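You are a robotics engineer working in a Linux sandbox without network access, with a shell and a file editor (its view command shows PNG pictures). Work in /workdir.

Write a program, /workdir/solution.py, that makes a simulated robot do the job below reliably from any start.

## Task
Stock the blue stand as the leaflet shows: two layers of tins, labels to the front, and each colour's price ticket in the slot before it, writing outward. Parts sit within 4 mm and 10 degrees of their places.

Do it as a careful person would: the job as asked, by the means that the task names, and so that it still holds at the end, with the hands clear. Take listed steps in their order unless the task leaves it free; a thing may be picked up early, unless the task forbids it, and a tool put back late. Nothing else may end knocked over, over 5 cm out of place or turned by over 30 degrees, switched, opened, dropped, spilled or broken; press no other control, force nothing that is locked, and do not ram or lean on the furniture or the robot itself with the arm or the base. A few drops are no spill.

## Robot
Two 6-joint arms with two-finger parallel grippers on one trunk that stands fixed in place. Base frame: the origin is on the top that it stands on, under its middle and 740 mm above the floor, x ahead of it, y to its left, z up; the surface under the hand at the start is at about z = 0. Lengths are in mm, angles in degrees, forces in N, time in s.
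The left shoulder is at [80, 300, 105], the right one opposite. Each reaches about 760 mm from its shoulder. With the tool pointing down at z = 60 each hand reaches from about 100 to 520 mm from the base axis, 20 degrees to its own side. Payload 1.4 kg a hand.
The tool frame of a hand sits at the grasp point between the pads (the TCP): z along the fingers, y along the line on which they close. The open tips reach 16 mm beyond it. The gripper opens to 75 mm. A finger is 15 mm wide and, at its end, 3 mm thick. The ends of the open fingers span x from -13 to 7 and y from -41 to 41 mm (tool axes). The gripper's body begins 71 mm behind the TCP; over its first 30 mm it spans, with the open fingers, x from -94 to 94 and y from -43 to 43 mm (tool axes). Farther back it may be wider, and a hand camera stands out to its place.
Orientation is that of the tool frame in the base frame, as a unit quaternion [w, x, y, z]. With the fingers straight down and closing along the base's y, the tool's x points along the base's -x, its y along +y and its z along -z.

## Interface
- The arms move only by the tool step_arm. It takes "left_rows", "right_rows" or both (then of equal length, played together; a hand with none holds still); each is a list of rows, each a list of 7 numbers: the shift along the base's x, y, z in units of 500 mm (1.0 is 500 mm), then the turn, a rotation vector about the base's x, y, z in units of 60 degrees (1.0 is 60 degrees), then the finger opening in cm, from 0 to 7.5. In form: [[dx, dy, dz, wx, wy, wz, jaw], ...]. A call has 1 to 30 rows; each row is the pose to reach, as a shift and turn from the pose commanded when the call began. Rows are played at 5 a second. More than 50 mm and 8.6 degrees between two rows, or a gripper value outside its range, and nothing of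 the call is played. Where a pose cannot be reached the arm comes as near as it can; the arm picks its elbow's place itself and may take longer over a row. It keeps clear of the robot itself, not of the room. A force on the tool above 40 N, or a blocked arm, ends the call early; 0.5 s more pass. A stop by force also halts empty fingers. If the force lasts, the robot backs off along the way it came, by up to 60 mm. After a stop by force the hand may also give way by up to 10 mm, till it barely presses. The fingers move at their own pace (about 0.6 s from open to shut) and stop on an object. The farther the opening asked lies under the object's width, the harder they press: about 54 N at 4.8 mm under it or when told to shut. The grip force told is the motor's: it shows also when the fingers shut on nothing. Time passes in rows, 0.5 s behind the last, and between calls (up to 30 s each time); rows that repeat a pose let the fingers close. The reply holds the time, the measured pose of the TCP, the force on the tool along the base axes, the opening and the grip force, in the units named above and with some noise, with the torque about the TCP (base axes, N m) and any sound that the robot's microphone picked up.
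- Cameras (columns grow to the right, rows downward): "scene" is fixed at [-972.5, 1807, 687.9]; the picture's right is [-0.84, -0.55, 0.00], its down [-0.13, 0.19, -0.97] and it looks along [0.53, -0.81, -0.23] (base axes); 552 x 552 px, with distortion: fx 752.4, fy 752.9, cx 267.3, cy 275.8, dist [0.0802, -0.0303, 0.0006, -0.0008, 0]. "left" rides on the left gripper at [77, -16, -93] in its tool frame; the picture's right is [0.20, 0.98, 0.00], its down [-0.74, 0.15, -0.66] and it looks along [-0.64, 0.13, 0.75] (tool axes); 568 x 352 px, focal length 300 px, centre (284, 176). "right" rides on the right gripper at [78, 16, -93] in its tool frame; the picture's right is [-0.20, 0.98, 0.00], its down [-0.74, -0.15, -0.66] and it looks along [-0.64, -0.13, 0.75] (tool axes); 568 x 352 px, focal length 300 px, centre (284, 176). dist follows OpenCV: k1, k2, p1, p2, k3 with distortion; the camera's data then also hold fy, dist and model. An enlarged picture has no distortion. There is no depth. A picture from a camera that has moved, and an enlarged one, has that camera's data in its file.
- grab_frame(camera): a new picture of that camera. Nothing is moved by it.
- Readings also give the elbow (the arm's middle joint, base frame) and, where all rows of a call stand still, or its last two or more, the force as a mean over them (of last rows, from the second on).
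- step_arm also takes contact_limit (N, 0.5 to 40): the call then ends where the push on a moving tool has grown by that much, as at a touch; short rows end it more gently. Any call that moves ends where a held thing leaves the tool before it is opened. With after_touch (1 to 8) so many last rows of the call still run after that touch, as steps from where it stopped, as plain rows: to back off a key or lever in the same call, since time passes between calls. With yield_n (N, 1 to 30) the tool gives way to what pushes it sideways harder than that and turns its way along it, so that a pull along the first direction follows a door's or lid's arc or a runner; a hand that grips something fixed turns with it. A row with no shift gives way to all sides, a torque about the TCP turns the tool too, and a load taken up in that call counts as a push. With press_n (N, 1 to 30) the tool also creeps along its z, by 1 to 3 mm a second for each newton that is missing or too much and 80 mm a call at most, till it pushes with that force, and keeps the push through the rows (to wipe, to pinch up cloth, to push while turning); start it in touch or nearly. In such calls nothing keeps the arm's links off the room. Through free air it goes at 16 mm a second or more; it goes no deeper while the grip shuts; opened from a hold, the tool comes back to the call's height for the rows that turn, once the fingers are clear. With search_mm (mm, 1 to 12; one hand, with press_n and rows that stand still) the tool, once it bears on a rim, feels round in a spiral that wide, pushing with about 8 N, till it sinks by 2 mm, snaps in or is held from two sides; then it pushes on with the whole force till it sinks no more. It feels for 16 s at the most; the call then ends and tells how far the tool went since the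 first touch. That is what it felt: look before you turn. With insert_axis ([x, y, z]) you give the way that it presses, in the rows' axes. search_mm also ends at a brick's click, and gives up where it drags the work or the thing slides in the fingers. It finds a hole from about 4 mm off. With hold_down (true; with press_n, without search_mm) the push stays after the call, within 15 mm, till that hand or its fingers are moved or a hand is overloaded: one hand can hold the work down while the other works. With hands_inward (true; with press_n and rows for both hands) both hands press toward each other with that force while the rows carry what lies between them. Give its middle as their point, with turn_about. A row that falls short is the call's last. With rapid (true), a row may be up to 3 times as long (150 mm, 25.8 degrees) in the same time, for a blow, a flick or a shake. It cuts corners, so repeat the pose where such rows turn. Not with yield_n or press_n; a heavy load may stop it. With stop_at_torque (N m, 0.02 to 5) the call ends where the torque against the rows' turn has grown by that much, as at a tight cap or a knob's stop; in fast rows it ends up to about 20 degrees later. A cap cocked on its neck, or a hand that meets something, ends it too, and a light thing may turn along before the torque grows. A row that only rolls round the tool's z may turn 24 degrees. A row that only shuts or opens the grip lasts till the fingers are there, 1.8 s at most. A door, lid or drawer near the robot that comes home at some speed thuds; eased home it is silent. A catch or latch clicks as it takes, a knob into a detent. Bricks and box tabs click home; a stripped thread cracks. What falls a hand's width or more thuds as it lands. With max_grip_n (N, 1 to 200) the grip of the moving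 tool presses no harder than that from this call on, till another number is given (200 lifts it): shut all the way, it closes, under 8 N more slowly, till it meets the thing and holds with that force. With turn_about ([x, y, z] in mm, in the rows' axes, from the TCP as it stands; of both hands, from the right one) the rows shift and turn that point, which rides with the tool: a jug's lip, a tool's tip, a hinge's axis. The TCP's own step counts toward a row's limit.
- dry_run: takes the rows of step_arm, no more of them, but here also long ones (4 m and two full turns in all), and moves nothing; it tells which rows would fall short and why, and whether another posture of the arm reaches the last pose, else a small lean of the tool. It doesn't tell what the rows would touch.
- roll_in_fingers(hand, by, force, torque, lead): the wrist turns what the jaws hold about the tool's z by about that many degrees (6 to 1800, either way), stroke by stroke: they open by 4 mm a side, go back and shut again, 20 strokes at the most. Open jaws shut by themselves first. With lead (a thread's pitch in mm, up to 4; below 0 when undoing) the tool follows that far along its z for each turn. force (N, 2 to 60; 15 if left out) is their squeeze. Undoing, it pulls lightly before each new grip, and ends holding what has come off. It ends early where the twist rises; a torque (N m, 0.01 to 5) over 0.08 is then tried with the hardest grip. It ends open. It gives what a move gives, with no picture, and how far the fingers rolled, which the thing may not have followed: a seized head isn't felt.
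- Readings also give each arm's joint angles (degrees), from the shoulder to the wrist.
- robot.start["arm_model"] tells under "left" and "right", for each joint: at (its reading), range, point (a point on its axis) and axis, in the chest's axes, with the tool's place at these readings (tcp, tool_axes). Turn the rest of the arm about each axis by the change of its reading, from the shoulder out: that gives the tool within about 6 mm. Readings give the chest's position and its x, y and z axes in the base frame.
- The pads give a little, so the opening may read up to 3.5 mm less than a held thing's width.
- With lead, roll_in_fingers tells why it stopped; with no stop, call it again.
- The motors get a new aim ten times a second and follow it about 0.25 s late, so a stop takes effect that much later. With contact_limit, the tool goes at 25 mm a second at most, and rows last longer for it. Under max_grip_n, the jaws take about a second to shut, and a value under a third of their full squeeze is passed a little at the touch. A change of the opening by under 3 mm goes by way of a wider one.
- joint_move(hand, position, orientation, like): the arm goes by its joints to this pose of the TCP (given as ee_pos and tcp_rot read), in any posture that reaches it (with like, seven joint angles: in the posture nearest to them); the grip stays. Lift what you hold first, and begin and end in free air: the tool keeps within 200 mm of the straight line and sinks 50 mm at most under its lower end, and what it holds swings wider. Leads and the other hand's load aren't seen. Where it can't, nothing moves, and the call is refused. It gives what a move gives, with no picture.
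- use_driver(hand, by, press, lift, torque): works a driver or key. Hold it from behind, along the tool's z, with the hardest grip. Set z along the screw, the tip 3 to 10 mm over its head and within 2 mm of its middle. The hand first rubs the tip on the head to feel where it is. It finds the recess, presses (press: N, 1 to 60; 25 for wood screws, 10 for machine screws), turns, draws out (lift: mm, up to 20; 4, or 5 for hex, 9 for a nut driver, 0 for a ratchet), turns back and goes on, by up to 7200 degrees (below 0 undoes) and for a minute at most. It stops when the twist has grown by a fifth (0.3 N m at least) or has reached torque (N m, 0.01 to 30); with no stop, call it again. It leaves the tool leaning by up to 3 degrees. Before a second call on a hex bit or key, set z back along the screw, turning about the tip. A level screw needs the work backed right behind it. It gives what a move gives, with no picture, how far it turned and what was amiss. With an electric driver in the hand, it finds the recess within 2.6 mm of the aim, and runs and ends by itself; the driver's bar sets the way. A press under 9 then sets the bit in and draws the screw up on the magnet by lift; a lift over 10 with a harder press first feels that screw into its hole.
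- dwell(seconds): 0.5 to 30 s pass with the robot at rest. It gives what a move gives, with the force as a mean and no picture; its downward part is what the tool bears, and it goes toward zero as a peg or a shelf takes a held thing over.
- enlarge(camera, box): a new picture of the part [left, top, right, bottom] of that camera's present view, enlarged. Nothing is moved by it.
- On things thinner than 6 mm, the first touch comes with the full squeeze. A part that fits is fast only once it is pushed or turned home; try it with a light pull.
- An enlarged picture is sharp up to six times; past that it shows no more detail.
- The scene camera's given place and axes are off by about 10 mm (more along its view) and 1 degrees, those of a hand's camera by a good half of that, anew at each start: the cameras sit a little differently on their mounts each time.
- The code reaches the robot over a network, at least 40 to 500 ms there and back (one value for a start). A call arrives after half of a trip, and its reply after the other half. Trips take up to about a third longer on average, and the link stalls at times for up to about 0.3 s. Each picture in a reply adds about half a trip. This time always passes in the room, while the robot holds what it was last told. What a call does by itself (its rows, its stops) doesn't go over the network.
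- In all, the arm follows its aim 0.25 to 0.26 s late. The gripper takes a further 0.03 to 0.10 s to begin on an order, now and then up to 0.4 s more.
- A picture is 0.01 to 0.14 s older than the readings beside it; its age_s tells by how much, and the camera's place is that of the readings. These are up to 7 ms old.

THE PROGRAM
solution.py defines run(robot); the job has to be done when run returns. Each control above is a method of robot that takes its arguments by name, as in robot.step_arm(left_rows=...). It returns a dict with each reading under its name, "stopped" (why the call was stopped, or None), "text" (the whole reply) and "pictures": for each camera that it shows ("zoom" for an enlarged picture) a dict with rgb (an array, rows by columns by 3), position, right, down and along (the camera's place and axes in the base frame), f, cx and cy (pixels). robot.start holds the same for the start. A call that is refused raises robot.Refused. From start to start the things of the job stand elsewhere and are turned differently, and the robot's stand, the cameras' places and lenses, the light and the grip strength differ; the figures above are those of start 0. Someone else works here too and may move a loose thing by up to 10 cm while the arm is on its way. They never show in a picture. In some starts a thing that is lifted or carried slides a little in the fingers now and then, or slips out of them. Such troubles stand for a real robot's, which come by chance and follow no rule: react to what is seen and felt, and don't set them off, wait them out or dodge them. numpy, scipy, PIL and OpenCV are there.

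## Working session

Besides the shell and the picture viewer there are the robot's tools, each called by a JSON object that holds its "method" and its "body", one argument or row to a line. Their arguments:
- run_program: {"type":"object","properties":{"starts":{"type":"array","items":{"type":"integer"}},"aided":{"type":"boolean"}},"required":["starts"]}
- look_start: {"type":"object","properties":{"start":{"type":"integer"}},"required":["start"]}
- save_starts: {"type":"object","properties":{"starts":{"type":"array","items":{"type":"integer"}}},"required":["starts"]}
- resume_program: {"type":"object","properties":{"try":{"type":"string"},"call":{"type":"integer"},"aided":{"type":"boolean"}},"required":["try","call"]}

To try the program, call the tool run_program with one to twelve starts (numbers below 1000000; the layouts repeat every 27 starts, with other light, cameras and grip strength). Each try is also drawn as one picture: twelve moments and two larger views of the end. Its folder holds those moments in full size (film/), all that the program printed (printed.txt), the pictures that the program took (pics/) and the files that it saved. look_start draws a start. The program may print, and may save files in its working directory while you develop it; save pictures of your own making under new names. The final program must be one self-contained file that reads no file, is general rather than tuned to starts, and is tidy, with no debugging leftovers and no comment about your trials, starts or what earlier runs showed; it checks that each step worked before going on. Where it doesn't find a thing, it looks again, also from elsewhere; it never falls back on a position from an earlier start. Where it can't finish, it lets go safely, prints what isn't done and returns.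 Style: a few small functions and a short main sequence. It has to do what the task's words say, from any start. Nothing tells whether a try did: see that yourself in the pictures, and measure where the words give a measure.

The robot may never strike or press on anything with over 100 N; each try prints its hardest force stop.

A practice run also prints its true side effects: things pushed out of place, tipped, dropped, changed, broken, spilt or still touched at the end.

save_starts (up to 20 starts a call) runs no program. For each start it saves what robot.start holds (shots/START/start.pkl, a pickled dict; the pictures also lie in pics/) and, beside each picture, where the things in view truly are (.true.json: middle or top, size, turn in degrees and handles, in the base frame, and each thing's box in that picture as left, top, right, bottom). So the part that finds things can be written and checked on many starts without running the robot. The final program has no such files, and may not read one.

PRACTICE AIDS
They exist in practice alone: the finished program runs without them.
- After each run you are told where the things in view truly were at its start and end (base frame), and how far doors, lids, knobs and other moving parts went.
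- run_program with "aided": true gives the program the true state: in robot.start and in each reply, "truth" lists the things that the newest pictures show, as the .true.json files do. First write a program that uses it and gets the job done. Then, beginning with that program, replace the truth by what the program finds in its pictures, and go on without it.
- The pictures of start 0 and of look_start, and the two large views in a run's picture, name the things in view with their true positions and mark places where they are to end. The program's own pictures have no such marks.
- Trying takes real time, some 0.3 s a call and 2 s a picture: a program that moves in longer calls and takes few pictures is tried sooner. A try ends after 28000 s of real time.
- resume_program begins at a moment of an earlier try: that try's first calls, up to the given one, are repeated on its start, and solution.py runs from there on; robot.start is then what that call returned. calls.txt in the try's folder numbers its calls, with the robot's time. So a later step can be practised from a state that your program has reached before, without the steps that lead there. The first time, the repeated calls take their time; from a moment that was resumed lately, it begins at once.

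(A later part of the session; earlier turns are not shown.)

```bash
cd /workdir; cat src/f_job.py
```

```text
# ---------------------------------------------------------------- knowing where things are

class Scene:
    """The arms, the things that they have seen, the goals taken up so far, and hints where a missing thing may be."""

    def __init__(self, robot):
        self.arms = [Arm(robot, name) for name in ('left', 'right')]
        self.things, self.stages, self.hints, self.unsure = [], [], [], True
        self.vacated = []  # where tins have stood on the trays

    @property
    def goals(self):
        return sum(self.stages, [])

    def missing(self, goals):
        return [goal for goal in goals if not any(t.sits(goal) for t in self.things)]

    def loose(self):
        return [t for t in self.things if not any(t.sits(goal) for goal in self.goals)]

    def exposed(self):
        return [t for t in self.things if not any(other.near(shift(z=2 * TIN_HALF) @ t.pose, 30) for other in self.things)]

    def lacking(self, shape):
        """The kind of each thing of this shape that is not known."""
        known = [t.kind for t in self.things if isinstance(t, shape)]
        return [kind for kind in range(4) for _ in range(shape.COUNT - known.count(kind))]

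    def note(self, thing):
        self.things[:] = [t for t in self.things if not (type(t) is type(thing) and t.near(thing.pose, 40))] + [thing]

    def forget(self, thing, radius):
        self.things[:] = [t for t in self.things if t is not thing]
        self.hints.append((thing, radius))
        self.unsure = True

    def go(self, arm, angles, things):
        """Move one arm; the other is parked first."""
        for other in self.arms:
            if other is not arm and not other.parked:
                travel(other, PARKED, things)
        travel(arm, angles, things)

    def discover(self, picture, levels):
        """Add the things in the picture that are not known yet: tins at these levels, and tickets."""
        lids = [Tin(None, T) for z in levels for T in find_lids(picture, z + TIN_HALF)
                if on_stand(T) == (z > LEVELS[0]) and abs(T[1, 3]) < 530]
        lids = [lid for lid in lids if not any(t.near(lid.pose, 12) for t in self.things)]
        patches = [patch for patch in find_tickets(picture) if not any(t.near(patch.pose, 45) for t in self.things)]
        for guess in lids + patches:
            thing = guess.read(picture, blockers(picture, self.things + lids, guess))
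            if thing:
                self.note(thing)
            else:
                self.hints.append((guess, 30))

    def discover_fallen(self, picture, shape):
        for kind in set(self.lacking(shape)):
            thing, sure = shape.find_fallen(picture, kind, self.things)
            if sure:
                self.note(thing)
            elif thing:
                self.hints += [(thing, 30)] * 2

    def get_bearings(self, arm):
        """Calibrate an arm by looking at the stand from various sides."""
        targets, taken = grid([-80, -20, 60], np.linspace(-260, 260, 11), [20]), []
        weights = np.ones(len(targets))
        arm.set_jaw(8)
        while len(arm.sights) < 9:
            if len(taken) == 25:
                raise Trouble('the stand is not to be found')
            angles, seen = best_view(arm, targets, weights, self.things, taken, 520)
            taken.append(angles)
            weights[seen] *= .4
            self.go(arm, angles, self.things)
            picture = arm.snap(self.things)
            if len(arm.sights) > 4:
                self.discover(picture, LEVELS[:1])

    def search(self, shape):
        """Look round till all things of this shape are known."""
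        targets, taken = shape.AREA.copy(), {arm: [] for arm in self.arms}
        for view in range(24):
            if not self.lacking(shape):
                return
            for guess, radius in self.hints:
                if isinstance(guess, shape):
                    middle = np.r_[apply(guess.pose, guess.SKIN).mean(0)[:2], apply(guess.pose, guess.SKIN)[:, 2].max(), 1.5 * .85 ** view]
                    targets = np.vstack([targets, middle + RNG.uniform(-radius, radius, (8, 4)) * [1, 1, 0, 0]])
            self.hints = [hint for hint in self.hints if not isinstance(hint[0], shape)]
            known = [t.pose[:2, 3] for t in self.things if isinstance(t, shape) and t.pose[2, 3] < LEVELS[0] + 5]
            targets = targets[[all(norm(target[:2] - at) > 40 for at in known) for target in targets]]
            options = [(arm, *best_view(arm, targets[:, :3], targets[:, 3], self.things + self.goals, taken[arm],
                                        320 - 4 * view, shape.SLANT)) for arm in self.arms]
            arm, angles, seen = max(options, key=lambda option: option[2] @ targets[:, 3] * (.35 if option[0].parked else 1))
            taken[arm].append(angles)
            targets[seen, 3] *= .35
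            arm.set_jaw(8)
            self.go(arm, angles, self.things + self.goals)
            picture = arm.snap(self.things)
            self.discover(picture, LEVELS)
            if len(self.lacking(shape)) <= 2 or view > 11:
                self.discover_fallen(picture, shape)

    def measure(self, picture, thing, least=25):
        doubt = ADRIFT if thing.fallen else thing.RESTING
        return thing.fit(picture, thing.at_rest(), doubt, blockers(picture, self.things, thing), least)

    def view(self, arm, things, taken):
        """Bring the camera to where it sees the first of these things well, and as many of the others as it can."""
        tops = [points[points[:, 2] >= np.median(points[:, 2])] for points in (apply(t.pose, t.SKIN) for t in things)]
        weights = np.concatenate([np.full(len(top), (1 if k else 5) / len(top)) for k, top in enumerate(tops)])
        taken.append(best_view(arm, np.vstack(tops), weights, self.things + self.goals, taken, 240)[0])
        self.go(arm, taken[-1], self.things + self.goals)

    def locate(self, arm, thing):
        """Measure where a resting thing is: from here, else from elsewhere. One that is not there is forgotten."""
        taken = []
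        while True:
            picture = arm.snap(self.things)
            found = self.measure(picture, thing)
            self.discover(picture, LEVELS[abs(LEVELS - thing.pose[2, 3]) < 10])
            if found or thing not in self.things:
                return picture
            if len(taken) == 2:
                self.forget(thing, 100)
                return picture
            self.view(arm, [thing], taken)

    def inspect(self, things):
        """Measure these things anew."""
        left = sorted(things, key=lambda t: t.pose[1, 3])
        while left:
            arm = min(self.arms, key=lambda arm: norm((arm.base - left[0].pose)[:3, 3]))
            self.view(arm, left, [])
            picture = self.locate(arm, left.pop(0))
            left = [t for t in left if t in self.things
                    and not (t.near(picture.camera, 260) and self.measure(picture, t, 60))]


# ---------------------------------------------------------------- handling things

class Job(Scene):
    def attempt(self, step, *arguments):
        """Do a step; if it goes wrong, get the hands into free air."""
        try:
            step(*arguments)
        except Trouble as trouble:
            print('%s: %s' % (step.__name__, trouble))
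            for arm in self.arms:
                with suppress(Trouble):
                    arm.set_jaw(arm.jaw or (0 if arm.held else arm.opening))
                    arm.withdraw()

    def catch_up(self):
        """Check what a thing that slipped may have hit, and look for whatever has gone missing."""
        for arm in self.arms:
            if arm.lost:
                (thing, ends), arm.lost = arm.lost, None
                thing.pose = arm.origin
                self.forget(thing, 30)
                self.hints += [(type(thing)(thing.kind, shift(x, y, 20)), radius) for x, y in ends for radius in (60, 120, 240)]
                self.attempt(self.inspect, [t for t in self.exposed() if norm(t.pose[:2, 3] - ends).min() < 130])
        if self.unsure:
            for shape in Ticket, Tin:
                self.attempt(self.search, shape)
        self.hints, self.unsure = [], False

    def take(self, arm, thing, hold):
        """Look again from just above the thing; if all is as planned, grip it and lift it clear."""
        before, count = thing.at_rest(), len(self.things)
        arm.set_jaw(thing.OPENING)
        self.go(arm, ways(arm, thing, before, hold, obstacles(arm, self.things, thing))[0][-1], self.things)
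        there = arm.tool
        self.locate(arm, thing)
        T = thing.at_rest()
        if (thing not in self.loose() or len(self.things) != count or norm((arm.tool - there)[:3, 3]) > 15
                or not type(thing)(thing.kind, T).near(before, 7, 10)):
            return
        arm.way_out, laden = ways(arm, thing, T, hold, obstacles(arm, self.things, thing))
        arm.follow(arm.way_out[-2::-1], 10)
        arm.settle(T @ hold, 1.8)
        arm.opening, arm.origin = thing.OPENING, T
        arm.set_jaw(0)
        if abs(arm.gap - thing.WIDTH) > min(4, .6 * thing.WIDTH):
            raise Trouble('the grip missed')
        if isinstance(thing, Tin) and not (thing.fallen or on_stand(T) or any(thing.near(V, 40) for V in self.vacated)):
            self.vacated.append(T)
        arm.held, arm.hold, arm.way_out = thing, thing.gripped(inv(T) @ arm.tool), laden
        arm.withdraw()
        self.check_hold(arm)

    def check_hold(self, arm):
        """See how the held thing lies in the fingers; if that is not as it was, it may have slid down."""
        picture, thing = arm.snap(self.things), arm.held
        expected, hidden = arm.tool @ inv(arm.hold), blockers(picture, self.things, thing)
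        fits = [(0, expected), (thing.fit(picture, expected, thing.HELD, hidden), thing.pose)]
        if fits[1][0] < .65:
            fits += [(thing.fit(picture, shift(z=-z) @ expected, 14 * thing.HELD, hidden) - .05, thing.pose) for z in (0, 16, 32)]
        thing.pose = max(fits, key=lambda fit: fit[0])[1]
        arm.hold = inv(thing.pose) @ arm.tool

    def leave(self, arm, plan):
        """Set the held thing down where the plan says, let go, and see where it and its neighbours came to rest."""
        thing, solids, T = arm.held, obstacles(arm, self.things), None
        for _ in range(4):
            earlier, T = T, plan.leaving(arm)
            if earlier is not None and np.allclose(earlier, T):
                break
            self.go(arm, ways(arm, thing, T, arm.hold, solids)[1][-1], self.things)
            self.check_hold(arm)
        arm.way_out = ways(arm, thing, T, arm.hold, solids)[1]
        arm.follow(arm.way_out[-2:1:-1], 12)
        arm.settle(links(arm.base, arm.way_out[2])[-1], 2.5)
        self.check_hold(arm)
        (insert if isinstance(thing, Ticket) else set_down)(arm, T, shift(*thing.way_out(T, solids)[0]))
        arm.way_out, arm.held, thing.pose = ways(arm, thing, T, arm.hold, solids)[0], None, T
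        arm.set_jaw(thing.OPENING)
        arm.withdraw()
        picture = self.locate(arm, thing)
        for other in self.things:
            if other is not thing and other.near(T, 70):
                self.measure(picture, other, 60)

    def put_back(self, arm):
        """Set the held thing down where it was or where there is room; failing that, right below the hand."""
        thing = arm.held
        spots = [arm.origin] + self.free(thing, self.vacated * isinstance(thing, Tin))
        plan = Plan(self.arms, thing, spots, np.zeros((len(spots), thing.TURNS)), self.things, 0)
        for step in (self.leave, arm, plan), (self.leave, arm, plan), (let_go, arm):
            if arm.held:
                self.attempt(*step)

    def room(self, thing, T):
        """How far the thing would be, at T, from the walls and the other things."""
        return distance(ROOM[1:] + [solid for t in self.things if t is not thing for solid in t.solids()], apply(T, thing.SKIN)).min()

    def free(self, thing, spots):
        return [T for T in spots if self.room(thing, T) > -4 and not any(t is not thing and t.near(T, 40) for t in self.things)]

    def plan_to_goal(self, thing, goal, spare):
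        """On its way, the thing may be gripped anew where it stands, at other kinds' places, or on a tray near the stand."""
        stage = next(stage for stage in self.stages if goal in stage)
        vacated = sorted([T for T in self.vacated if T[1, 3] * thing.pose[1, 3] > 0 and isinstance(thing, Tin)],
                         key=lambda T: abs(T[1, 3]))
        places = [other.pose for other in stage if other.kind != goal.kind]
        spots = [goal.pose] + self.free(thing, places + [thing.at_rest()]) + self.free(thing, vacated)[:1]
        ends = np.full((len(spots), thing.TURNS), np.inf)
        ends[0, 0] = 0
        return Plan(self.arms, thing, spots, ends, self.things, spare)

    def bare_spots(self):
        """Spots on the table behind and before each tray, clear of the arms' feet."""
        sites, spots = np.array(self.vacated + [t.pose for t in self.things])[:, :2, 3], []
        for side in 1, -1:
            xs = sites[sites[:, 1] * side > 250, 0]
            spots += [shift(np.median(xs) + way * x, side * y, TIN_HALF)
                      for x, y in ((185, 320), (185, 400), (245, 360)) for way in (1, -1) if len(xs) > 4]
        return [T for T in spots if T[0, 3] > -300 and all(norm((T - arm.base)[:2, 3]) > 170 for arm in self.arms)]

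    def plan_to_stand_up(self, tin, spare):
        """The tin may end on any free spot of the stand's floor, the trays or the table, and first be laid between two."""
        upright = self.free(tin, [goal.pose for goal in self.stages[0]] + self.vacated + self.bare_spots())
        lying = [shift(*(A + B)[:2, 3] / 2, A[2, 3] - TIN_HALF + TIN_RADIUS) @ turn(2, np.arctan2(*(B - A)[1::-1, 3])) @ turn(1, np.pi / 2)
                 for A in upright for B in upright if 40 < norm((A - B)[:2, 3]) < 110 and A[2, 3] == B[2, 3]]
        spots = upright + self.free(tin, lying) + [tin.pose]
        ends = np.full((len(spots), tin.TURNS), np.inf)
        for end, T in zip(ends, upright):
            end[:] = 5 * np.exp(-self.room(tin, T) / 10) + 2 * (T[2, 3] < LEVELS[0])
        return Plan(self.arms, tin, spots, ends, self.things, spare)

    def choose(self, goal, spare):
        """The plan, the arm and the hold for the loose thing that is best brought to the goal; None if none can be."""
        loose, options = [t for t in self.loose() if t.like(goal)], []
        for thing in [t for t in loose if on_stand(t.pose)] or loose:
            plan = self.plan_to_stand_up(thing, spare) if thing.fallen else self.plan_to_goal(thing, goal, spare)
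            cost, arm, hold = plan.taking()
            if np.isfinite(cost):
                far_first = (goal.pose[2, 3] < 100) * abs((thing.pose - goal.pose)[1, 3]) / 20
                options.append((cost + 50 * thing.fallen - far_first, plan, arm, hold))
        return min(options, key=lambda option: option[0])[1:] if options else None

    def carry(self, plan, arm, hold):
        """Take a thing and set it down again. One that has been stood up is then looked at afresh."""
        thing, fallen = plan.thing, plan.thing.fallen
        self.attempt(self.take, arm, thing, hold)
        for _ in range(3):
            if arm.held:
                self.attempt(self.leave, arm, plan)
        if arm.held:
            self.put_back(arm)
            self.doubt_all()
        elif fallen and not thing.fallen:
            self.forget(thing, 30)

    def doubt_all(self):
        for thing in self.loose():
            self.forget(thing, 30)
        self.unsure = True

    def advance(self, goals):
        """One carry for the first of these goals that allows it; what stands astray on the stand comes first."""
        astray = [t for t in self.loose() if on_stand(t.pose)]
        goals = sorted(goals, key=lambda goal: not any(t.like(goal) for t in astray))
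        for goal, spare in [(goal, spare) for goal in goals for spare in (4, 1.5)] + [(goal, 0) for goal in goals]:
            choice = self.choose(goal, spare)
            if choice:
                goal.tries += 1
                return self.carry(*choice)
        for goal in goals:
            goal.tries += 4
        self.doubt_all()

    def fill(self):
        """Fill the goals, stage by stage."""
        self.catch_up()
        while self.missing(self.goals):
            goals = [goal for goal in next(filter(None, map(self.missing, self.stages))) if goal.tries < 15]
            if not goals:
                raise Trouble('the %s cannot be placed' % self.missing(self.goals)[0])
            self.advance(goals)
            self.catch_up()

    def complete(self, goals):
        """Take up one more stage: fill it, measure all that shows on the stand anew, and put right what is off."""
        self.stages.append(goals)
        self.fill()
        self.attempt(self.inspect, [t for t in self.exposed() if on_stand(t.pose)])
        self.fill()

    def rest(self):
        for arm in self.arms * 2:
            if not arm.parked:
                self.attempt(travel, arm, PARKED, self.things + self.goals)


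def foot_miss(arm, T):
    return ((arm.held.pose - T) @ arm.held.FOOT)[:3, 3]


def set_down(arm, T, above):
    """Lower the held tin onto its place; if it lands beside it, lift it and allow for that."""
    allowance = np.zeros(3)
    for _ in range(4):
        arm.move(shift(*allowance) @ above @ T @ arm.hold, 5)
        arm.move(shift(*allowance - (0, 0, 1)) @ T @ arm.hold, 2.5, touching=True)
        miss = foot_miss(arm, T)
        if miss[2] > 4:
            raise Trouble('the tin does not get down')
        if norm(miss[:2]) < 1:
            return
        allowance[:2] -= .6 * miss[:2].clip(-2.5, 2.5)


def insert(arm, T, above):
    """Try the held ticket's foot in the slot; once it sinks, push it home."""
    allowance = np.zeros(3)
    for _ in range(8):
        arm.move(shift(*allowance) @ above @ T @ arm.hold, 4)
        arm.move(shift(*allowance - (0, 0, 11)) @ above @ T @ arm.hold, 2, touching=True)
        miss = foot_miss(arm, above @ T)
        if miss[2] < -8.3:
            arm.move(shift(z=-3) @ T @ arm.hold, 3, touching=True)
            if foot_miss(arm, T)[2] < 2.5:
                return
        allowance[:2] = RNG.normal(0, .5, 2) + .5 * (allowance - miss)[:2]
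    raise Trouble('the ticket does not go into its slot')


def let_go(arm):
    """Lower the held thing till it rests on something, and open the fingers."""
    with suppress(Trouble):
        for _ in range(40):
            T = shift(z=-10) @ arm.tool
            arm.follow([arm.reach(T)], 4)
            if arm.tool[2, 3] > T[2, 3] + 5:
                break
    arm.held, arm.way_out = None, [arm.reach(shift(z=60) @ arm.tool)]
    arm.set_jaw(arm.opening)
    arm.withdraw()


def wake(arm):
    """From wherever the hand is: up, a little inward, and into the parked posture."""
    swing, raised = arm.angles[0], shift(z=30) @ arm.tool
    higher = shift(*(raised[:3, 3] + (-25 * np.cos(swing), -25 * np.sin(swing), 60))) @ grip(swing, 25 * DEG)
    arm.follow([joints(arm.base, raised), joints(arm.base, higher), np.r_[swing, np.array([-25, 85, 80, 0, 0]) * DEG]])
    arm.follow(PARKED)


def farthest_first(goals, arms):
    """The places that only one arm reaches come first; those between the arms serve for handing over till then."""
    middle = np.mean([arm.base[1, 3] for arm in arms]).clip(-60, 60)
    return sorted(goals, key=lambda goal: -abs(goal.pose[1, 3] - middle))


def tightest_first(goals, arms, things):
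    """The ticket nearest to an arm's foot comes first, while the other slots are free for gripping it anew."""
    gaps = [[norm((t.pose - arm.base)[:2, 3]) for t in things if t.like(goal) for arm in arms] for goal in goals]
    return [goals[k] for k in np.argsort([min(gap, default=FAR) for gap in gaps])]


def run(robot):
    job = Job(robot)
    lower, upper = ([Tin(k // 2, shift(0, (3.5 - k) * PITCH, z)) for k in range(8)] for z in LEVELS[1:])
    tickets = [Ticket(k, Ticket(k, shift(SLOT_X, y, Ticket.LEVEL)).at_rest()) for k, y in enumerate(SLOT_YS)]
    try:
        for arm in job.arms:
            wake(arm)
        for arm in job.arms:
            job.get_bearings(arm)
        job.complete(farthest_first(lower, job.arms))
        job.complete(farthest_first(upper, job.arms))
        job.complete(tightest_first(tickets, job.arms, job.things))
    except Trouble as trouble:
        print('stopped:', trouble)
    job.rest()
    for goal in job.missing(lower + upper + tickets):
        print('not done:', goal)
```

```bash
cd /workdir; sed -n 275,300p src/c_things.py; cat dev/hooks.py dev/drops.py dev/mk.sh; ls dev runs | head -120
```

```text
        shown = picture.inside(at) & (sample(depths, at) > points[..., 2])
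        match = weights @ (sample(cv2.GaussianBlur(evidence, (0, 0), blur), at) * shown).T
        return match * np.sqrt(-eye[:, 0].clip(max=0) / norm(eye)) - .02 * sunk.clip(0)

    first, options = poses[cover(poses, 3, np.vstack(weights[:, ::3])).max(0).argmax()], []
    for flips, pattern in zip(FLIPS, weights):
        T = first @ from_vector(search(lambda moves, blur, _: cover(first @ from_vector(moves), blur, pattern).max(0),
                                       spread(12, 8, 10, 14, 14, 3), np.geomspace(4, 1.2, 9), 200))
        match = cover(T[None], 1.2, pattern)
        tin = Tin(kind, T @ flips[match.argmax()])
        options.append((tin.fit(picture, tin.pose, ADRIFT, blockers(picture, things), 90), match.max(), tin))
    share, match, tin = max(options, key=lambda option: (option[0] + .1) * option[1])
    return tin if match > .22 else None, share > .72


class Ticket(Thing):
    CORNERS = prism([(-1.5, -23), (1.5, -23), (1.5, 23), (-1.5, 23)], -33, 33)
    SOLID, EDGES = hull(CORNERS), wires(CORNERS, 1.2)
    SKIN, FOOT = grid([0], [-33, 0, 33], [-23, 0, 23]), shift(z=-23)
    TILTS = np.r_[-40:0:10, 0:50:5]
    GRIPS = np.vstack(shift(y=np.array([0, -23, 23])[:, None, None]) @ grips(TILTS, np.array([-90, 90]) * DEG, 0, 15) @ shift(z=-10))
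    GRIP_COSTS = np.add.outer([0, 1, 1], ((TILTS - 10) / 22) ** 2).reshape(-1, 1)
    COUNT, TURNS, WIDTH, OPENING, TOLERANCE, ASKEW, SKEW = 1, 1, 3, 18, (8, 22), 30, .6  # in its slot, it is free to lean
    PALETTE = [172, -2, 48, 29], [20, 14, 10, 9], [.25, .45, .55, .62], [35, 45, 60, 90]
    TINTS = np.array([(-.75, 1.1, -.35), (1, -.6, -.4), (.4, .6, -1), (1, -.5, -.5)])
    RESTING, HELD = spread(2, 2.5, 1, 1, 3, 2), spread(1, 2, 2, 3, 1, 1)


# ---- development hooks
import pickle, time, traceback
np.set_printoptions(precision=1, suppress=True, linewidth=200)
LOG, NOW = [], dict(t=0, n=0, truth=None, job=None, q=(0, 0))
class Spy:
    def __init__(s, robot): s.r, s.start, s.Refused = robot, robot.start, robot.Refused
    def __getattr__(s, name):
        def call(**k):
            NOW['n'] += 1; o = getattr(s.r, name)(**k); NOW['t'] = o.get('t', NOW['t'])
            if name == 'grab_frame':
                t = o.get('truth'); NOW['truth'] = t['things'] if isinstance(t, dict) else t
            else: NOW['o'] = {a: b for a, b in o.items() if a not in ('pictures', 'truth')}
            if o.get('stopped'): say('STOP', o['stopped'])
            return o
        return call
SAY = open('say.txt', 'w')
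def say(*a): _print('%4d %3d' % (NOW['t'], NOW['n']), *a, flush=True, file=SAY)
_print = print
def print(*a): say('PRINT', *a); _print(*a)
def brief(T): return '(%.1f %.1f %.1f y%.1f t%.1f)' % (*T[:3, 3], yaw(T) / DEG, np.arccos(min(T[2, 2], 1)) / DEG)
def wrap(cls, name):
    def deco(g):
        f = getattr(cls, name); setattr(cls, name, lambda *a, **k: g(f, *a, **k))
    return deco
_refine, _foot_miss = refine, foot_miss
def refine(*a):
    r = _refine(*a); NOW['q'] = int(r[2].sum()), round(float(r[2].mean()), 2); return r
def foot_miss(arm, T):
    r = _foot_miss(arm, T); say('      miss', r, 'F', NOW['o'][arm.name + '_ft_force']); return r
@wrap(Scene, '__init__')
def _(f, s, robot): f(s, robot); NOW['job'] = s
@wrap(Arm, 'snap')
def _(f, s, things):
    n = len(s.sights); p = f(s, things); p.n = NOW['n']
    LOG.append(dict(e='snap', n=NOW['n'], t=NOW['t'], arm=s.name, reading=s.reading, params=s.params, camera=p.camera, tool=s.tool, mount=s.mount, seat=s.seat, gap=s.gap, sight=s.sights[-1] if len(s.sights) > n else None,
                    touch=s.touch_up, held=s.held and s.held.kind, hold=s.hold, truth=NOW['truth'], things=[(type(t).__name__, t.kind, t.pose) for t in things]))
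    return p
@wrap(Arm, 'play')
def _(f, s, aims, **k):
    before = s.reading, s.aim
    try: return f(s, aims, **k)
    finally: LOG.append(dict(e='play', n=NOW['n'], arm=s.name, before=before, aims=aims, reading=s.reading, load=s.load, o=NOW.get('o'), tool=s.tool))
@wrap(Arm, 'settle')
def _(f, s, T, within):
    a = (s.tool - T)[:3, 3]
    try: f(s, T, within)
    finally: LOG.append(dict(e='settle', n=NOW['n'], before=a, after=(s.tool - T)[:3, 3], held=bool(s.held)))
@wrap(Thing, 'fit')
def _(f, s, picture, prior, cov, bl, least=25):
    NOW['q'] = 0, 0; r = f(s, picture, prior, cov, bl, least); s.q = NOW['q']
    LOG.append(dict(e='fit', n=picture.n, shape=type(s).__name__, kind=s.kind, prior=prior, pose=s.pose, ok=r, q=s.q, held=any(a.held is s for a in NOW['job'].arms), cov=cov, least=least))
    return r
@wrap(Job, 'take')
def _(f, s, arm, thing, hold):
    b = thing.pose
    try: f(s, arm, thing, hold)
    finally: say('take', arm.name[0], type(thing).__name__, COLOURS[thing.kind], brief(b), 'tilt %.0f' % (np.arcsin(-hold[2, 0]) / DEG), bool(arm.held), 'gap', arm.gap)
@wrap(Job, 'check_hold')
def _(f, s, arm):
    b = arm.hold; f(s, arm); say('   hold', to_vector(b @ inv(arm.hold)) / np.repeat([1, DEG], 3), arm.held.q, 'touch', (arm.tool - inv(arm.touch_up) @ arm.tool)[:3, 3])
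@wrap(Job, 'leave')
def _(f, s, arm, plan):
    t = arm.held; f(s, arm, plan); say('   left at', brief(t.pose), t.q, 'OK' if t.sits(type(t)(t.kind, plan.spots[0])) else 'MISS' if t.near(plan.spots[0], 12, 25) else 'relay', '' if t in s.things else 'LOST')
def counts(s): return [[sum(bool(isinstance(t, c) and t.kind == k) for t in s.things) for k in range(4)] for c in (Tin, Ticket)]
@wrap(Scene, 'get_bearings')
def _(f, s, arm):
    f(s, arm); say('bearings', arm.name, counts(s), arm.base[:3, 3], arm.params[7:12] / DEG, arm.params[12:15])
@wrap(Scene, 'search')
def _(f, s, shape):
    n = sum(e['e'] == 'snap' for e in LOG); f(s, shape); say('search', shape.__name__, sum(e['e'] == 'snap' for e in LOG) - n, 'views', counts(s), [brief(t.pose) for t in s.things if t.fallen])
@wrap(Scene, 'forget')
def _(f, s, thing, radius): f(s, thing, radius); say('   forget', thing, radius)
@wrap(Job, 'doubt_all')
def _(f, s): say('DOUBT ALL', [(str(t), brief(t.pose)) for t in s.loose() if t.fallen or on_stand(t.pose)]); f(s)
@wrap(Scene, 'inspect')
def _(f, s, things):
    n = sum(e['e'] == 'snap' for e in LOG); f(s, things); say('inspect', sum(e['e'] == 'snap' for e in LOG) - n, 'views', [[round(float(norm((t.pose - g.pose)[:2, 3])), 1) for g in s.goals if t.near(g.pose, 15)] for t in things])
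for _n, _c in (('take', Job), ('leave', Job), ('search', Scene), ('inspect', Scene)): getattr(_c, _n).__name__ = _n
_run = run
def run(robot):
    try: _run(Spy(robot))
    except Exception: say(traceback.format_exc()[-1500:]); _print(traceback.format_exc(limit=-1)[-150:])
    say('cpu %.0f' % time.process_time()); pickle.dump(LOG, open('log.pkl', 'wb'))


# ---- development: provoke drops to practise the recovery
TIN_RATE, LAST_TICKET = .08, True
DR = dict(rng=None, left=None, done=False)
def _drops():
    play, take, catch_up = Arm.play, Job.take, Job.catch_up
    def take2(s, arm, thing, hold):
        DR['rng'] = DR['rng'] or np.random.default_rng(int(abs(arm.params[7]) * 1e9))
        last = isinstance(thing, Ticket) and len(s.missing(s.goals)) == 1
        DR['left'] = DR['rng'].integers(7, 30) if (last and LAST_TICKET) or (isinstance(thing, Tin) and DR['rng'].random() < TIN_RATE) else None
        take(s, arm, thing, hold)
    def play2(s, aims, **k):
        if not s.held or DR['left'] is None: return play(s, aims, **k)
        if DR['left'] >= len(aims):
            DR['left'] -= len(aims); return play(s, aims, **k)
        n, DR['left'] = DR['left'], None
        if n: play(s, aims[:n])
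        if s.held.pose[2, 3] < (95 if isinstance(s.held, Tin) else 65): return play(s, aims[n:])
        say('DROP', s.held, brief(s.held.pose)); DR['done'] = isinstance(s.held, Ticket)
        s.jaw = s.held.WIDTH + 6; play(s, np.vstack([aims[n:n + 3], aims[n:n + 3][-1:]])); s.jaw = 0; play(s, s.aim[None])
        say('NOT DROPPED')
    def catch_up2(s):
        catch_up(s)
        if DR['done']: raise Trouble('practice ends')
    Arm.play, Job.take, Job.catch_up = play2, take2, catch_up2
_drops()
cd /workdir; cat src/[a-z]_*.py > solution.py; [ "$1" = final ] || cat "$@" dev/hooks.py >> solution.py; python3 -m py_compile solution.py; rm -rf __pycache__; wc -l solution.py
dev:
Cs.pkl
G.pkl
G2.pkl
a.png
all.txt
arm0.py
b.png
b_vision_old.py
ba.py
ba2.py
c.png
cal.py
chain.py
cols.pkl
drops.py
e1.py
e2.py
e3.py
e4.py
e5.py
e6.py
ed.py
events.py
f1.py
f10.py
f2.py
f3.py
f4.py
f5.py
f6.py
f7.py
f8.py
f9.py
fake.py
fake2.py
fallen.pkl
foot.py
fr.py
g.pkl
hooks.py
joint.py
kin.py
lay.py
lib.py
lids.pkl
m0.png
m1.png
m2.png
m3.png
m4.png
mk.sh
mont.py
o1.txt
o2.txt
only_tickets.py
p1.py
p2.py
reach.py
reach2.py
refit.py
show.py
slips.py
t1.py
t2.py
t3.py
t4.py
t5.py
t6.py
t7.py
t8.py
t9.py
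tex.pkl
tile.py
tinm.py
tinobs.pkl
tk.py
trace.py
truth.py
u1.py
u2.py
u3.py
u4.py
u5.py
u6.py
u7.py
u8.py
u9.py
util.py
v1.py
vis0.py
w1.py
w10.py
w2.py
w3.py
w4.py
w5.py
w6.py
w7.py
w8.py
w9.py
wrist.py

runs:
002_start1
004_start10
004_start4
005_start4
006_start4
007_start4
008_start13
008_start23
008_start4
009_start0
009_start14
009_start16
009_start18
009_start2
009_start21
009_start24
```

```bash
cd /workdir; ls runs | tail -14; ls runs/020_start192 | head -20; grep -v "miss \[" runs/020_start192/say.txt | grep -v "hold \[" | cut -c1-190 | sed -n '/DROP/,$p' | head -150
```

```text
019_start121
019_start133
020_start189
020_start191
020_start192
020_start194
020_start195
020_start198
020_start200
020_start202
020_start204
020_start207
020_start210
020_start214
calls.txt
film
film.png
log.pkl
pics
printed.txt
say.txt
solution.py
 493 201 DROP orange tin at y 364, z 126 (-39.6 364.2 126.1 y18.8 t2.6)
 495 203 take l Tin orange (-41.6 362.5 48.9 y19.5 t0.2) tilt 20 False gap 0.0
 495 203 PRINT take: it slipped out of the fingers
 497 204    forget orange tin at y 364, z 47 30
 507 208 inspect 2 views [[], [], []]
 507 208 search Ticket 0 views [[4, 4, 4, 4], [1, 1, 1, 1]] []
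 507 208 search Tin 0 views [[4, 4, 4, 4], [1, 1, 1, 1]] []
 527 215 take l Tin orange (-26.6 368.8 49.1 y19.5 t0.3) tilt 20 True gap 52.6
 547 227    left at (1.1 -138.1 61.6 y0.3 t0.2) (183, 0.81) OK 
 559 230 take r Tin orange (1.7 -196.5 60.4 y1.0 t0.1) tilt 20 False gap 74.8
 573 237 take r Tin red (-8.4 -327.3 48.7 y-23.1 t0.6) tilt 20 True gap 53.3
 592 249    left at (-0.7 26.8 61.4 y-0.0 t0.3) (178, 0.8) OK 
 613 256 take l Tin yellow (103.1 456.7 48.7 y10.2 t0.3) tilt 20 True gap 52.7
 635 268    left at (-40.5 363.7 47.7 y-150.7 t0.2) (160, 0.82) relay 
 656 276 take l Tin yellow (-40.5 363.7 47.7 y-150.7 t0.2) tilt 20 True gap 52.9
 676 286    left at (-1.4 -83.6 61.9 y-0.1 t0.1) (190, 0.81) OK 
 692 294 take l Tin yellow (36.3 325.6 49.0 y-3.9 t0.2) tilt 20 True gap 52.7
 697 295 DROP yellow tin at y -18, z 214 (-14.8 -18.2 214.7 y-18.9 t8.0)
 699 297 PRINT leave: it slipped out of the fingers
 700 298    forget yellow tin at y 326, z 47 30
 722 304 inspect 2 views [[0.5], [0.5], [2.0], [1.4]]
 722 304 search Ticket 0 views [[4, 4, 3, 4], [1, 1, 1, 1]] []
 766 316 search Tin 3 views [[4, 4, 4, 4], [1, 1, 1, 1]] ['(-109.2 -23.1 27.5 y-0.2 t89.9)']
 796 325 take r Tin yellow (-84.9 -451.4 46.7 y-21.3 t0.2) tilt 28 True gap 52.6
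 812 336    left at (-9.0 -328.4 46.7 y17.1 t0.4) (178, 0.81) relay 
 833 343 take r Tin yellow (-9.0 -328.4 46.7 y17.1 t0.4) tilt 20 True gap 52.5
 850 354    left at (-0.9 -26.1 59.4 y0.5 t0.2) (83, 0.7) OK 
 873 363 inspect 4 views [[0.9], [1.2], [0.5], [0.5], [0.6], [1.7], [2.5], [0.9]]
 889 371 take l Tin green (106.0 374.1 48.3 y63.9 t0.2) tilt 20 True gap 52.7
 905 382    left at (-0.0 194.9 149.2 y0.7 t0.5) (172, 0.82) OK 
 922 391 take l Tin green (-44.1 446.2 48.3 y28.1 t0.4) tilt 10 True gap 52.6
 937 400    left at (0.7 138.8 148.8 y0.9 t0.3) (129, 0.84) OK 
 958 408 take r Tin orange (65.4 -283.3 48.9 y32.9 t0.5) tilt 20 True gap 52.7
 972 418    left at (-1.6 -192.8 149.0 y0.5 t0.2) (192, 0.85) OK 
 985 424 take r Tin red (-83.3 -285.8 49.1 y-26.6 t0.5) tilt 36 True gap 53.0
1001 433    left at (-0.3 83.6 149.0 y0.3 t0.9) (145, 0.76) OK 
1017 441 take r Tin orange (66.3 -370.6 47.1 y49.3 t0.2) tilt 10 True gap 53.1
1034 452    left at (-0.3 -139.4 149.0 y0.2 t0.1) (148, 0.89) OK 
1053 460 take l Tin red (-33.2 279.8 48.8 y50.2 t0.5) tilt 28 True gap 52.9
1069 469    left at (-0.5 29.6 149.0 y-1.1 t0.3) (79, 0.72) OK 
1073 471 take l Tin red (-0.9 86.1 149.9 y-1.1 t0.4) tilt 20 False gap 74.7
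1092 477 take l Tin yellow (116.0 289.7 48.6 y-54.9 t0.2) tilt 28 True gap 52.5
1108 488    left at (116.3 291.3 47.8 y-4.7 t0.2) (205, 0.89) relay 
1127 494 take l Tin yellow (116.3 291.3 47.8 y-4.7 t0.2) tilt 28 True gap 52.5
1148 507    left at (1.1 -82.2 149.2 y0.2 t0.2) (192, 0.85) OK 
1177 517 take r Tin yellow (-109.2 -23.1 27.5 y-0.2 t89.9) tilt -50 True gap 52.5
1203 531    left at (-85.4 -451.3 49.2 y19.0 t0.6) (120, 0.78) relay 
1203 531    forget yellow tin at y -451, z 49 30
1203 531 search Ticket 0 views [[4, 4, 3, 4], [1, 1, 1, 1]] []
1210 534 search Tin 1 views [[4, 4, 4, 4], [1, 1, 1, 1]] []
1224 541 take r Tin yellow (-85.3 -451.0 47.5 y19.3 t0.3) tilt 36 True gap 52.4
1250 555    left at (-83.2 -286.5 47.8 y-147.5 t0.2) (186, 0.83) relay 
1267 562 take r Tin yellow (-83.2 -286.5 47.8 y-147.5 t0.2) tilt 28 True gap 52.8
1290 576    left at (-0.6 -27.7 148.9 y0.9 t0.5) (73, 0.73) OK 
1313 583 inspect 3 views [[1.0], [1.3], [1.6], [0.3], [1.1], [1.0], [0.9], [2.2]]
1328 589 take l Ticket red (-119.9 139.4 28.5 y-17.5 t0.9) tilt 10 False gap 0.0
1328 589 PRINT take: the grip missed
1346 597    forget red ticket at y 138, z 28 100
1346 597 take l Ticket red (-118.2 138.9 29.0 y-16.4 t4.6) tilt 5 False gap 18.2
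1355 602 search Ticket 2 views [[4, 4, 4, 4], [1, 1, 1, 1]] []
1355 602 search Tin 0 views [[4, 4, 4, 4], [1, 1, 1, 1]] []
1370 610 take l Ticket red (-137.1 147.7 28.5 y-17.8 t2.1) tilt 15 True gap 1.9
1385 620    left at (-73.6 56.2 30.8 y-0.1 t5.5) (80, 1.0) OK 
1399 626    forget yellow ticket at y -144, z 28 100
1399 626 take l Ticket yellow (-206.5 -144.5 28.9 y-18.3 t0.5) tilt 5 False gap 18.2
1404 629 search Ticket 1 views [[4, 4, 4, 4], [1, 1, 1, 1]] []
1404 629 search Tin 0 views [[4, 4, 4, 4], [1, 1, 1, 1]] []
1424 637 take r Ticket yellow (-219.8 -136.9 28.8 y-15.4 t2.8) tilt 15 True gap 1.9
1442 649    left at (-71.5 -55.7 30.8 y-0.1 t1.0) (97, 1.0) OK 
1452 654 take r Ticket orange (-150.0 44.5 28.6 y-17.1 t0.2) tilt 10 False gap 0.2
1452 654 PRINT take: the grip missed
1474 663 take l Ticket orange (-147.8 43.9 29.0 y-16.5 t7.8) tilt 15 False gap 0.1
1474 663 PRINT take: the grip missed
1494 671 take r Ticket orange (-146.9 43.6 29.0 y-16.5 t5.4) tilt 10 False gap 0.3
1494 671 PRINT take: the grip missed
1506 679 take r Ticket orange (-146.8 43.2 29.0 y-16.5 t5.4) tilt 15 False gap 0.0
1506 679 PRINT take: the grip missed
1525 686 take l Ticket orange (-147.5 43.4 29.0 y-16.5 t6.7) tilt 15 False gap 0.0
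1525 686 PRINT take: the grip missed
1535 692 take l Ticket orange (-146.6 43.5 29.0 y-16.4 t5.0) tilt 15 False gap 0.0
1535 692 PRINT take: the grip missed
1557 701 take r Ticket orange (-146.6 43.6 29.0 y-16.4 t5.2) tilt 10 False gap 0.3
1557 701 PRINT take: the grip missed
1568 708 take r Ticket orange (-147.1 43.7 29.0 y-16.5 t5.7) tilt 10 False gap 0.0
1568 708 PRINT take: the grip missed
1588 716 take l Ticket orange (-147.4 43.8 29.0 y-16.5 t7.1) tilt 15 False gap 0.0
1588 716 PRINT take: the grip missed
1610 725    forget orange ticket at y 43, z 28 100
1610 725 take r Ticket orange (-146.7 43.6 29.0 y-16.5 t4.9) tilt 10 False gap 18.2
1662 744 search Ticket 7 views [[4, 4, 4, 4], [1, 1, 1, 1]] []
1662 744 search Tin 0 views [[4, 4, 4, 4], [1, 1, 1, 1]] []
1684 754 take r Ticket orange (-164.4 54.4 27.6 y-16.2 t2.0) tilt 10 True gap 1.7
1699 765    left at (-73.7 -166.8 30.8 y0.2 t5.2) (79, 1.0) OK 
1720 773    forget green ticket at y -51, z 28 100
1720 773 take l Ticket green (-178.2 -51.7 28.8 y-15.6 t0.4) tilt 10 False gap 17.8
1741 781 search Ticket 3 views [[4, 4, 4, 4], [1, 1, 1, 1]] []
1741 781 search Tin 0 views [[4, 4, 4, 4], [1, 1, 1, 1]] []
1757 789 take l Ticket green (-194.2 -43.2 28.0 y-14.7 t1.5) tilt 15 True gap 2.0
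1759 790 DROP green ticket at y -41, z 134 (-143.7 -41.0 134.6 y-16.5 t1.6)
1761 792 PRINT leave: it slipped out of the fingers
1762 793    forget green ticket at y -43, z 29 30
1772 797 inspect 2 views [[1.5], [2.7], [0.8], [0.2], [2.9]]
1780 800 search Ticket 1 views [[4, 4, 4, 4], [1, 1, 1, 1]] []
1780 800 search Tin 0 views [[4, 4, 4, 4], [1, 1, 1, 1]] []
1780 800 PRINT stopped: practice ends
1786 801 PRINT not done: green ticket at y 166, z 30
1786 801 cpu 236
```

```bash
cd /workdir; cat dev/show.py dev/truth.py dev/fake2.py dev/only_tickets.py
```

```text
# python3 dev/show.py rundir out.png cols scale n n n ...   (n = call numbers of snaps); overlays the fits
from lib import *
def opened(d):
    L=pickle.load(open(d+'/log.pkl','rb'));S=[e for e in L if e['e']=='snap']
    fs=sorted([f for f in glob.glob(d+'/pics/*.png') if not os.path.basename(f).startswith('000') and 'scene' not in f and 'zoom' not in f],key=lambda f:int(os.path.basename(f).split('_')[0]))
    for e,f in zip(S,fs): e['file']=f;assert e['arm'] in f
    return L,{e['n']:e for e in S}
def hand(e):
    a=Arm.__new__(Arm);a.gap=e['gap'];return placed(inv(e['mount']),a.hand_solids())
def pic(e): return Picture(load(e['file']),e['camera'],hand(e))
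def shown(L,e,k=2,fits=True):
    p=pic(e);im=cv2.resize(p.rgb.clip(0,255).astype(np.uint8),None,fx=k,fy=k,interpolation=cv2.INTER_CUBIC);M=inv(p.camera)
    if fits:
        if e['sight'] is not None: draw(p,M,stand_edges(p,M,p.hand),None,k,im)
        for f in L:
            if f['e']=='fit' and f['n']==e['n']:
                t=globals()[f['shape']](f['kind'],f['pose']);M=inv(p.camera)@t.pose;E=t.edges(p,M);draw(p,M,E,np.full(len(E),f['ok']),k,im)
    cv2.putText(im,'%d %s'%(e['n'],e['arm']),(5,25),0,.8,(255,255,0),2);return im
if __name__=='__main__':
    L,S=opened(sys.argv[1]);c=int(sys.argv[3]);k=float(sys.argv[4]);ims=[]
    for n in sys.argv[5:]:
        e=S[min(S,key=lambda m:abs(m-abs(int(n))))];ims.append(cv2.resize(shown(L,e,2,int(n)>0),None,fx=k/2,fy=k/2,interpolation=cv2.INTER_AREA))
    ims+=[0*ims[0]]*(-len(ims)%c);save(np.vstack([np.hstack(ims[i:i+c]) for i in range(0,len(ims),c)]),sys.argv[2])
from show import *
def standy(d):
    s=int(d.rstrip('/').split('start')[-1]);from lay import layout
    return layout(s%27)[0]
def truths(e,sy):
    return [(KIND[a['name']],shift(a['centre'][0]-310,a['centre'][1]-sy,a['centre'][2])@turn(2,(a['yaw']+90)*DEG),a) for a in e['truth'] or [] if a['name'] in KIND]
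def matched(dirs):
    out=[]
    for d in dirs:
        L,S=opened(d);sy=standy(d)
        for f in L:
            if f['e']=='fit' and f['shape']=='Tin':
                e=S[f['n']];c=[T for k,T,a in truths(e,sy) if k==f['kind'] and norm((T-f['pose'])[:3,3])<15]
                if c:
                    T=c[0].copy()
                    if not f['held']: T[2,3]=LEVELS[abs(LEVELS-T[2,3]).argmin()]
                    out.append((d,e,f,T))
    return out
def stats(R):
    np.set_printoptions(precision=1)
    for name,sel in (('tray near',lambda e,f,T:not f['held'] and T[2,3]<50 and norm((e['camera']-T)[:3,3])<220),('tray far',lambda e,f,T:not f['held'] and T[2,3]<50 and norm((e['camera']-T)[:3,3])>=220),('l1',lambda e,f,T:not f['held'] and 50<T[2,3]<70),('l2',lambda e,f,T:not f['held'] and T[2,3]>100),('held low',lambda e,f,T:f['held'] and T[2,3]<100),('held high',lambda e,f,T:f['held'] and T[2,3]>100)):
      for arm in ('left','right'):
        A=[(e,f,T) for d,e,f,T in R if sel(e,f,T) and e['arm']==arm];ok=[a for a in A if a[1]['ok']]
        if len(ok)<3: continue
        E=np.array([np.r_[(f['pose']-T)[:3,3],((yaw(f['pose'])-yaw(T))/DEG+180)%360-180,((f['pose']-T)[:3,3]@(T-e['camera'])[:3,3])/norm((T-e['camera'])[:3,3])] for e,f,T in ok])
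        print('%-10s %-5s %3d/%3d'%(name,arm,len(ok),len(A)),'mean',E.mean(0),'sd',E.std(0),'max',abs(E).max(0),'q %.2f'%np.mean([f['q'][1] for e,f,T in ok]))
    for k in range(4): print(k,np.round([g([((yaw(f['pose'])-yaw(T))/DEG+180)%360-180 for d,e,f,T in R if f['ok'] and f['kind']==k and f['held']==h] or [0]) for h in (0,1) for g in (np.mean,np.std)],1),end='; ')
    print()
if __name__=='__main__': stats(matched(sys.argv[1:]))
# planner test with one tin knocked into a random posture after some carry
from fake import *
def drop(job,rg,mode):
    L=[t for t in job.loose() if isinstance(t,Tin) and not on_stand(t.pose)];t=L[rg.integers(len(L))]
    sites=np.array([T[:2,3] for T in job.start if T[1,3]*t.pose[1,3]>0]);job.vacated.append(t.pose)
    for _ in range(3000):
        h,roll=rg.uniform(0,7,2);tilt=90
        if mode=='tray': w=rg.dirichlet(np.ones(8)*.25);xy=sites.mean(0)+1.05*(w@sites-sites.mean(0));z=4
        elif mode=='flip': w=rg.dirichlet(np.ones(8)*.25);xy=w@sites;z=4;tilt=180
        elif mode=='lean': w=rg.dirichlet(np.ones(8)*.25);xy=w@sites;z=4;tilt=rg.choice([rg.uniform(15,75),rg.uniform(105,150)])
        elif mode=='stand':
            xy=rg.uniform([-8,-190],[8,190]);h=rg.choice([90,-90])*DEG+rg.normal()*.15;z=105.5 if len(job.stages)>1 else 18
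        elif mode=='table': xy=rg.uniform([-200,-450],[250,450]);z=0
        R=turn(2,h)@turn(1,tilt*DEG)@turn(2,roll);T=shift(*xy,z+height(R[:3,2]))@R
        if mode=='table' and (abs(xy[1])<290 and xy[0]>-120 or norm(sites-xy).min()<110 or norm(-sites*[-1,1]-xy).min()<110 or min(norm(a.base[:2,3]-xy) for a in job.arms)<130): continue
        if job.room(t,T)>-2.2 and not any(o is not t and o.near(T,45) for o in job.things): t.pose=T;return t
for s in map(int,sys.argv[2:]):
    rg=np.random.default_rng(s);job,st,sy=make(s%27 if s%27!=7 else 8,s);t0=time.time();G=goals();mode=sys.argv[1];job.start=[t.pose for t in job.things if isinstance(t,Tin)]
    # skip ahead: k goals are filled already
    k=rg.integers(0,15);order=farthest_first(G[0],job.arms)+farthest_first(G[1],job.arms)
    for g in order[:k]:
        t=max([t for t in job.things if t.like(g) and not on_stand(t.pose)],key=lambda t:abs((t.pose-g.pose)[1,3])*(1 if g.pose[2,3]<100 else -1));job.vacated.append(t.pose);t.pose=g.pose
    job.stages=[order[:8]]+[order[8:]]*int(k>=8)
    t=drop(job,rg,mode)
    if t is None: print(s,'no drop');continue
    T=t.pose
    if os.environ.get('DBG'):
        np.set_printoptions(precision=1,suppress=True,linewidth=220)
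        p=job.plan_to_stand_up(t,0);print('take',[np.isfinite(p.costs(a,t.pose,p.grips,0)).sum(1) for a in job.arms]);print('held',np.isfinite(p.held_costs).sum(2))
        for V,g in zip(p.spots,p.to_go): print(V[:3,3],V[:3,2],g.min(),[''.join('.#'[int(x)] for x in np.isfinite(p.costs(a,V,p.grips,0)).any(1)) for a in job.arms])
        continue
    try:
        job.fill();job.stages=[order[:8],order[8:]];job.fill();r='ok'
    except (Trouble,KeyError) as e: r='FAIL %s %s'%(e,job.goal)
    print(s,mode,k,sy,T[:3,3].round(),T[:3,2].round(2),r,'cpu %ds'%(time.time()-t0),' '.join(o for o in st['ops'] if 'F' in o),''.join('!' if o=='!' else 'F' if 'F' in o else '.' for o in st['ops']),flush=True)


def run(robot):
    job = Job(robot)
    lower, upper = ([Tin(k // 2, shift(0, (3.5 - k) * PITCH, z)) for k in range(8)] for z in LEVELS[1:])
    tickets = [Ticket(k, Ticket(k, shift(SLOT_X, y, Ticket.LEVEL)).at_rest()) for k, y in enumerate(SLOT_YS)]
    try:
        for arm in job.arms: wake(arm)
        for arm in job.arms: job.get_bearings(arm)
        job.attempt(job.search, Ticket, 24)
        ROOM.extend(s for t in lower + upper for s in t.solids())
        job.complete(tightest_first(tickets, job.arms, job.things))
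    except Trouble as trouble:
        print('stopped:', trouble)
    job.rest()
```

```bash
cd /workdir; export OMP_NUM_THREADS=1 PYTHONPATH=$PYTHONPATH:dev; python3 dev/show.py runs/020_start192 dev/a.png 2 1.4 586 607 651 751; tail -30 runs/020_start192/printed.txt | cut -c1-600
```

```text
take: it slipped out of the fingers
leave: it slipped out of the fingers
take: the grip missed
take: the grip missed
take: the grip missed
take: the grip missed
take: the grip missed
take: the grip missed
take: the grip missed
take: the grip missed
take: the grip missed
take: the grip missed
leave: it slipped out of the fingers
stopped: practice ends
not done: green ticket at y 166, z 30
```

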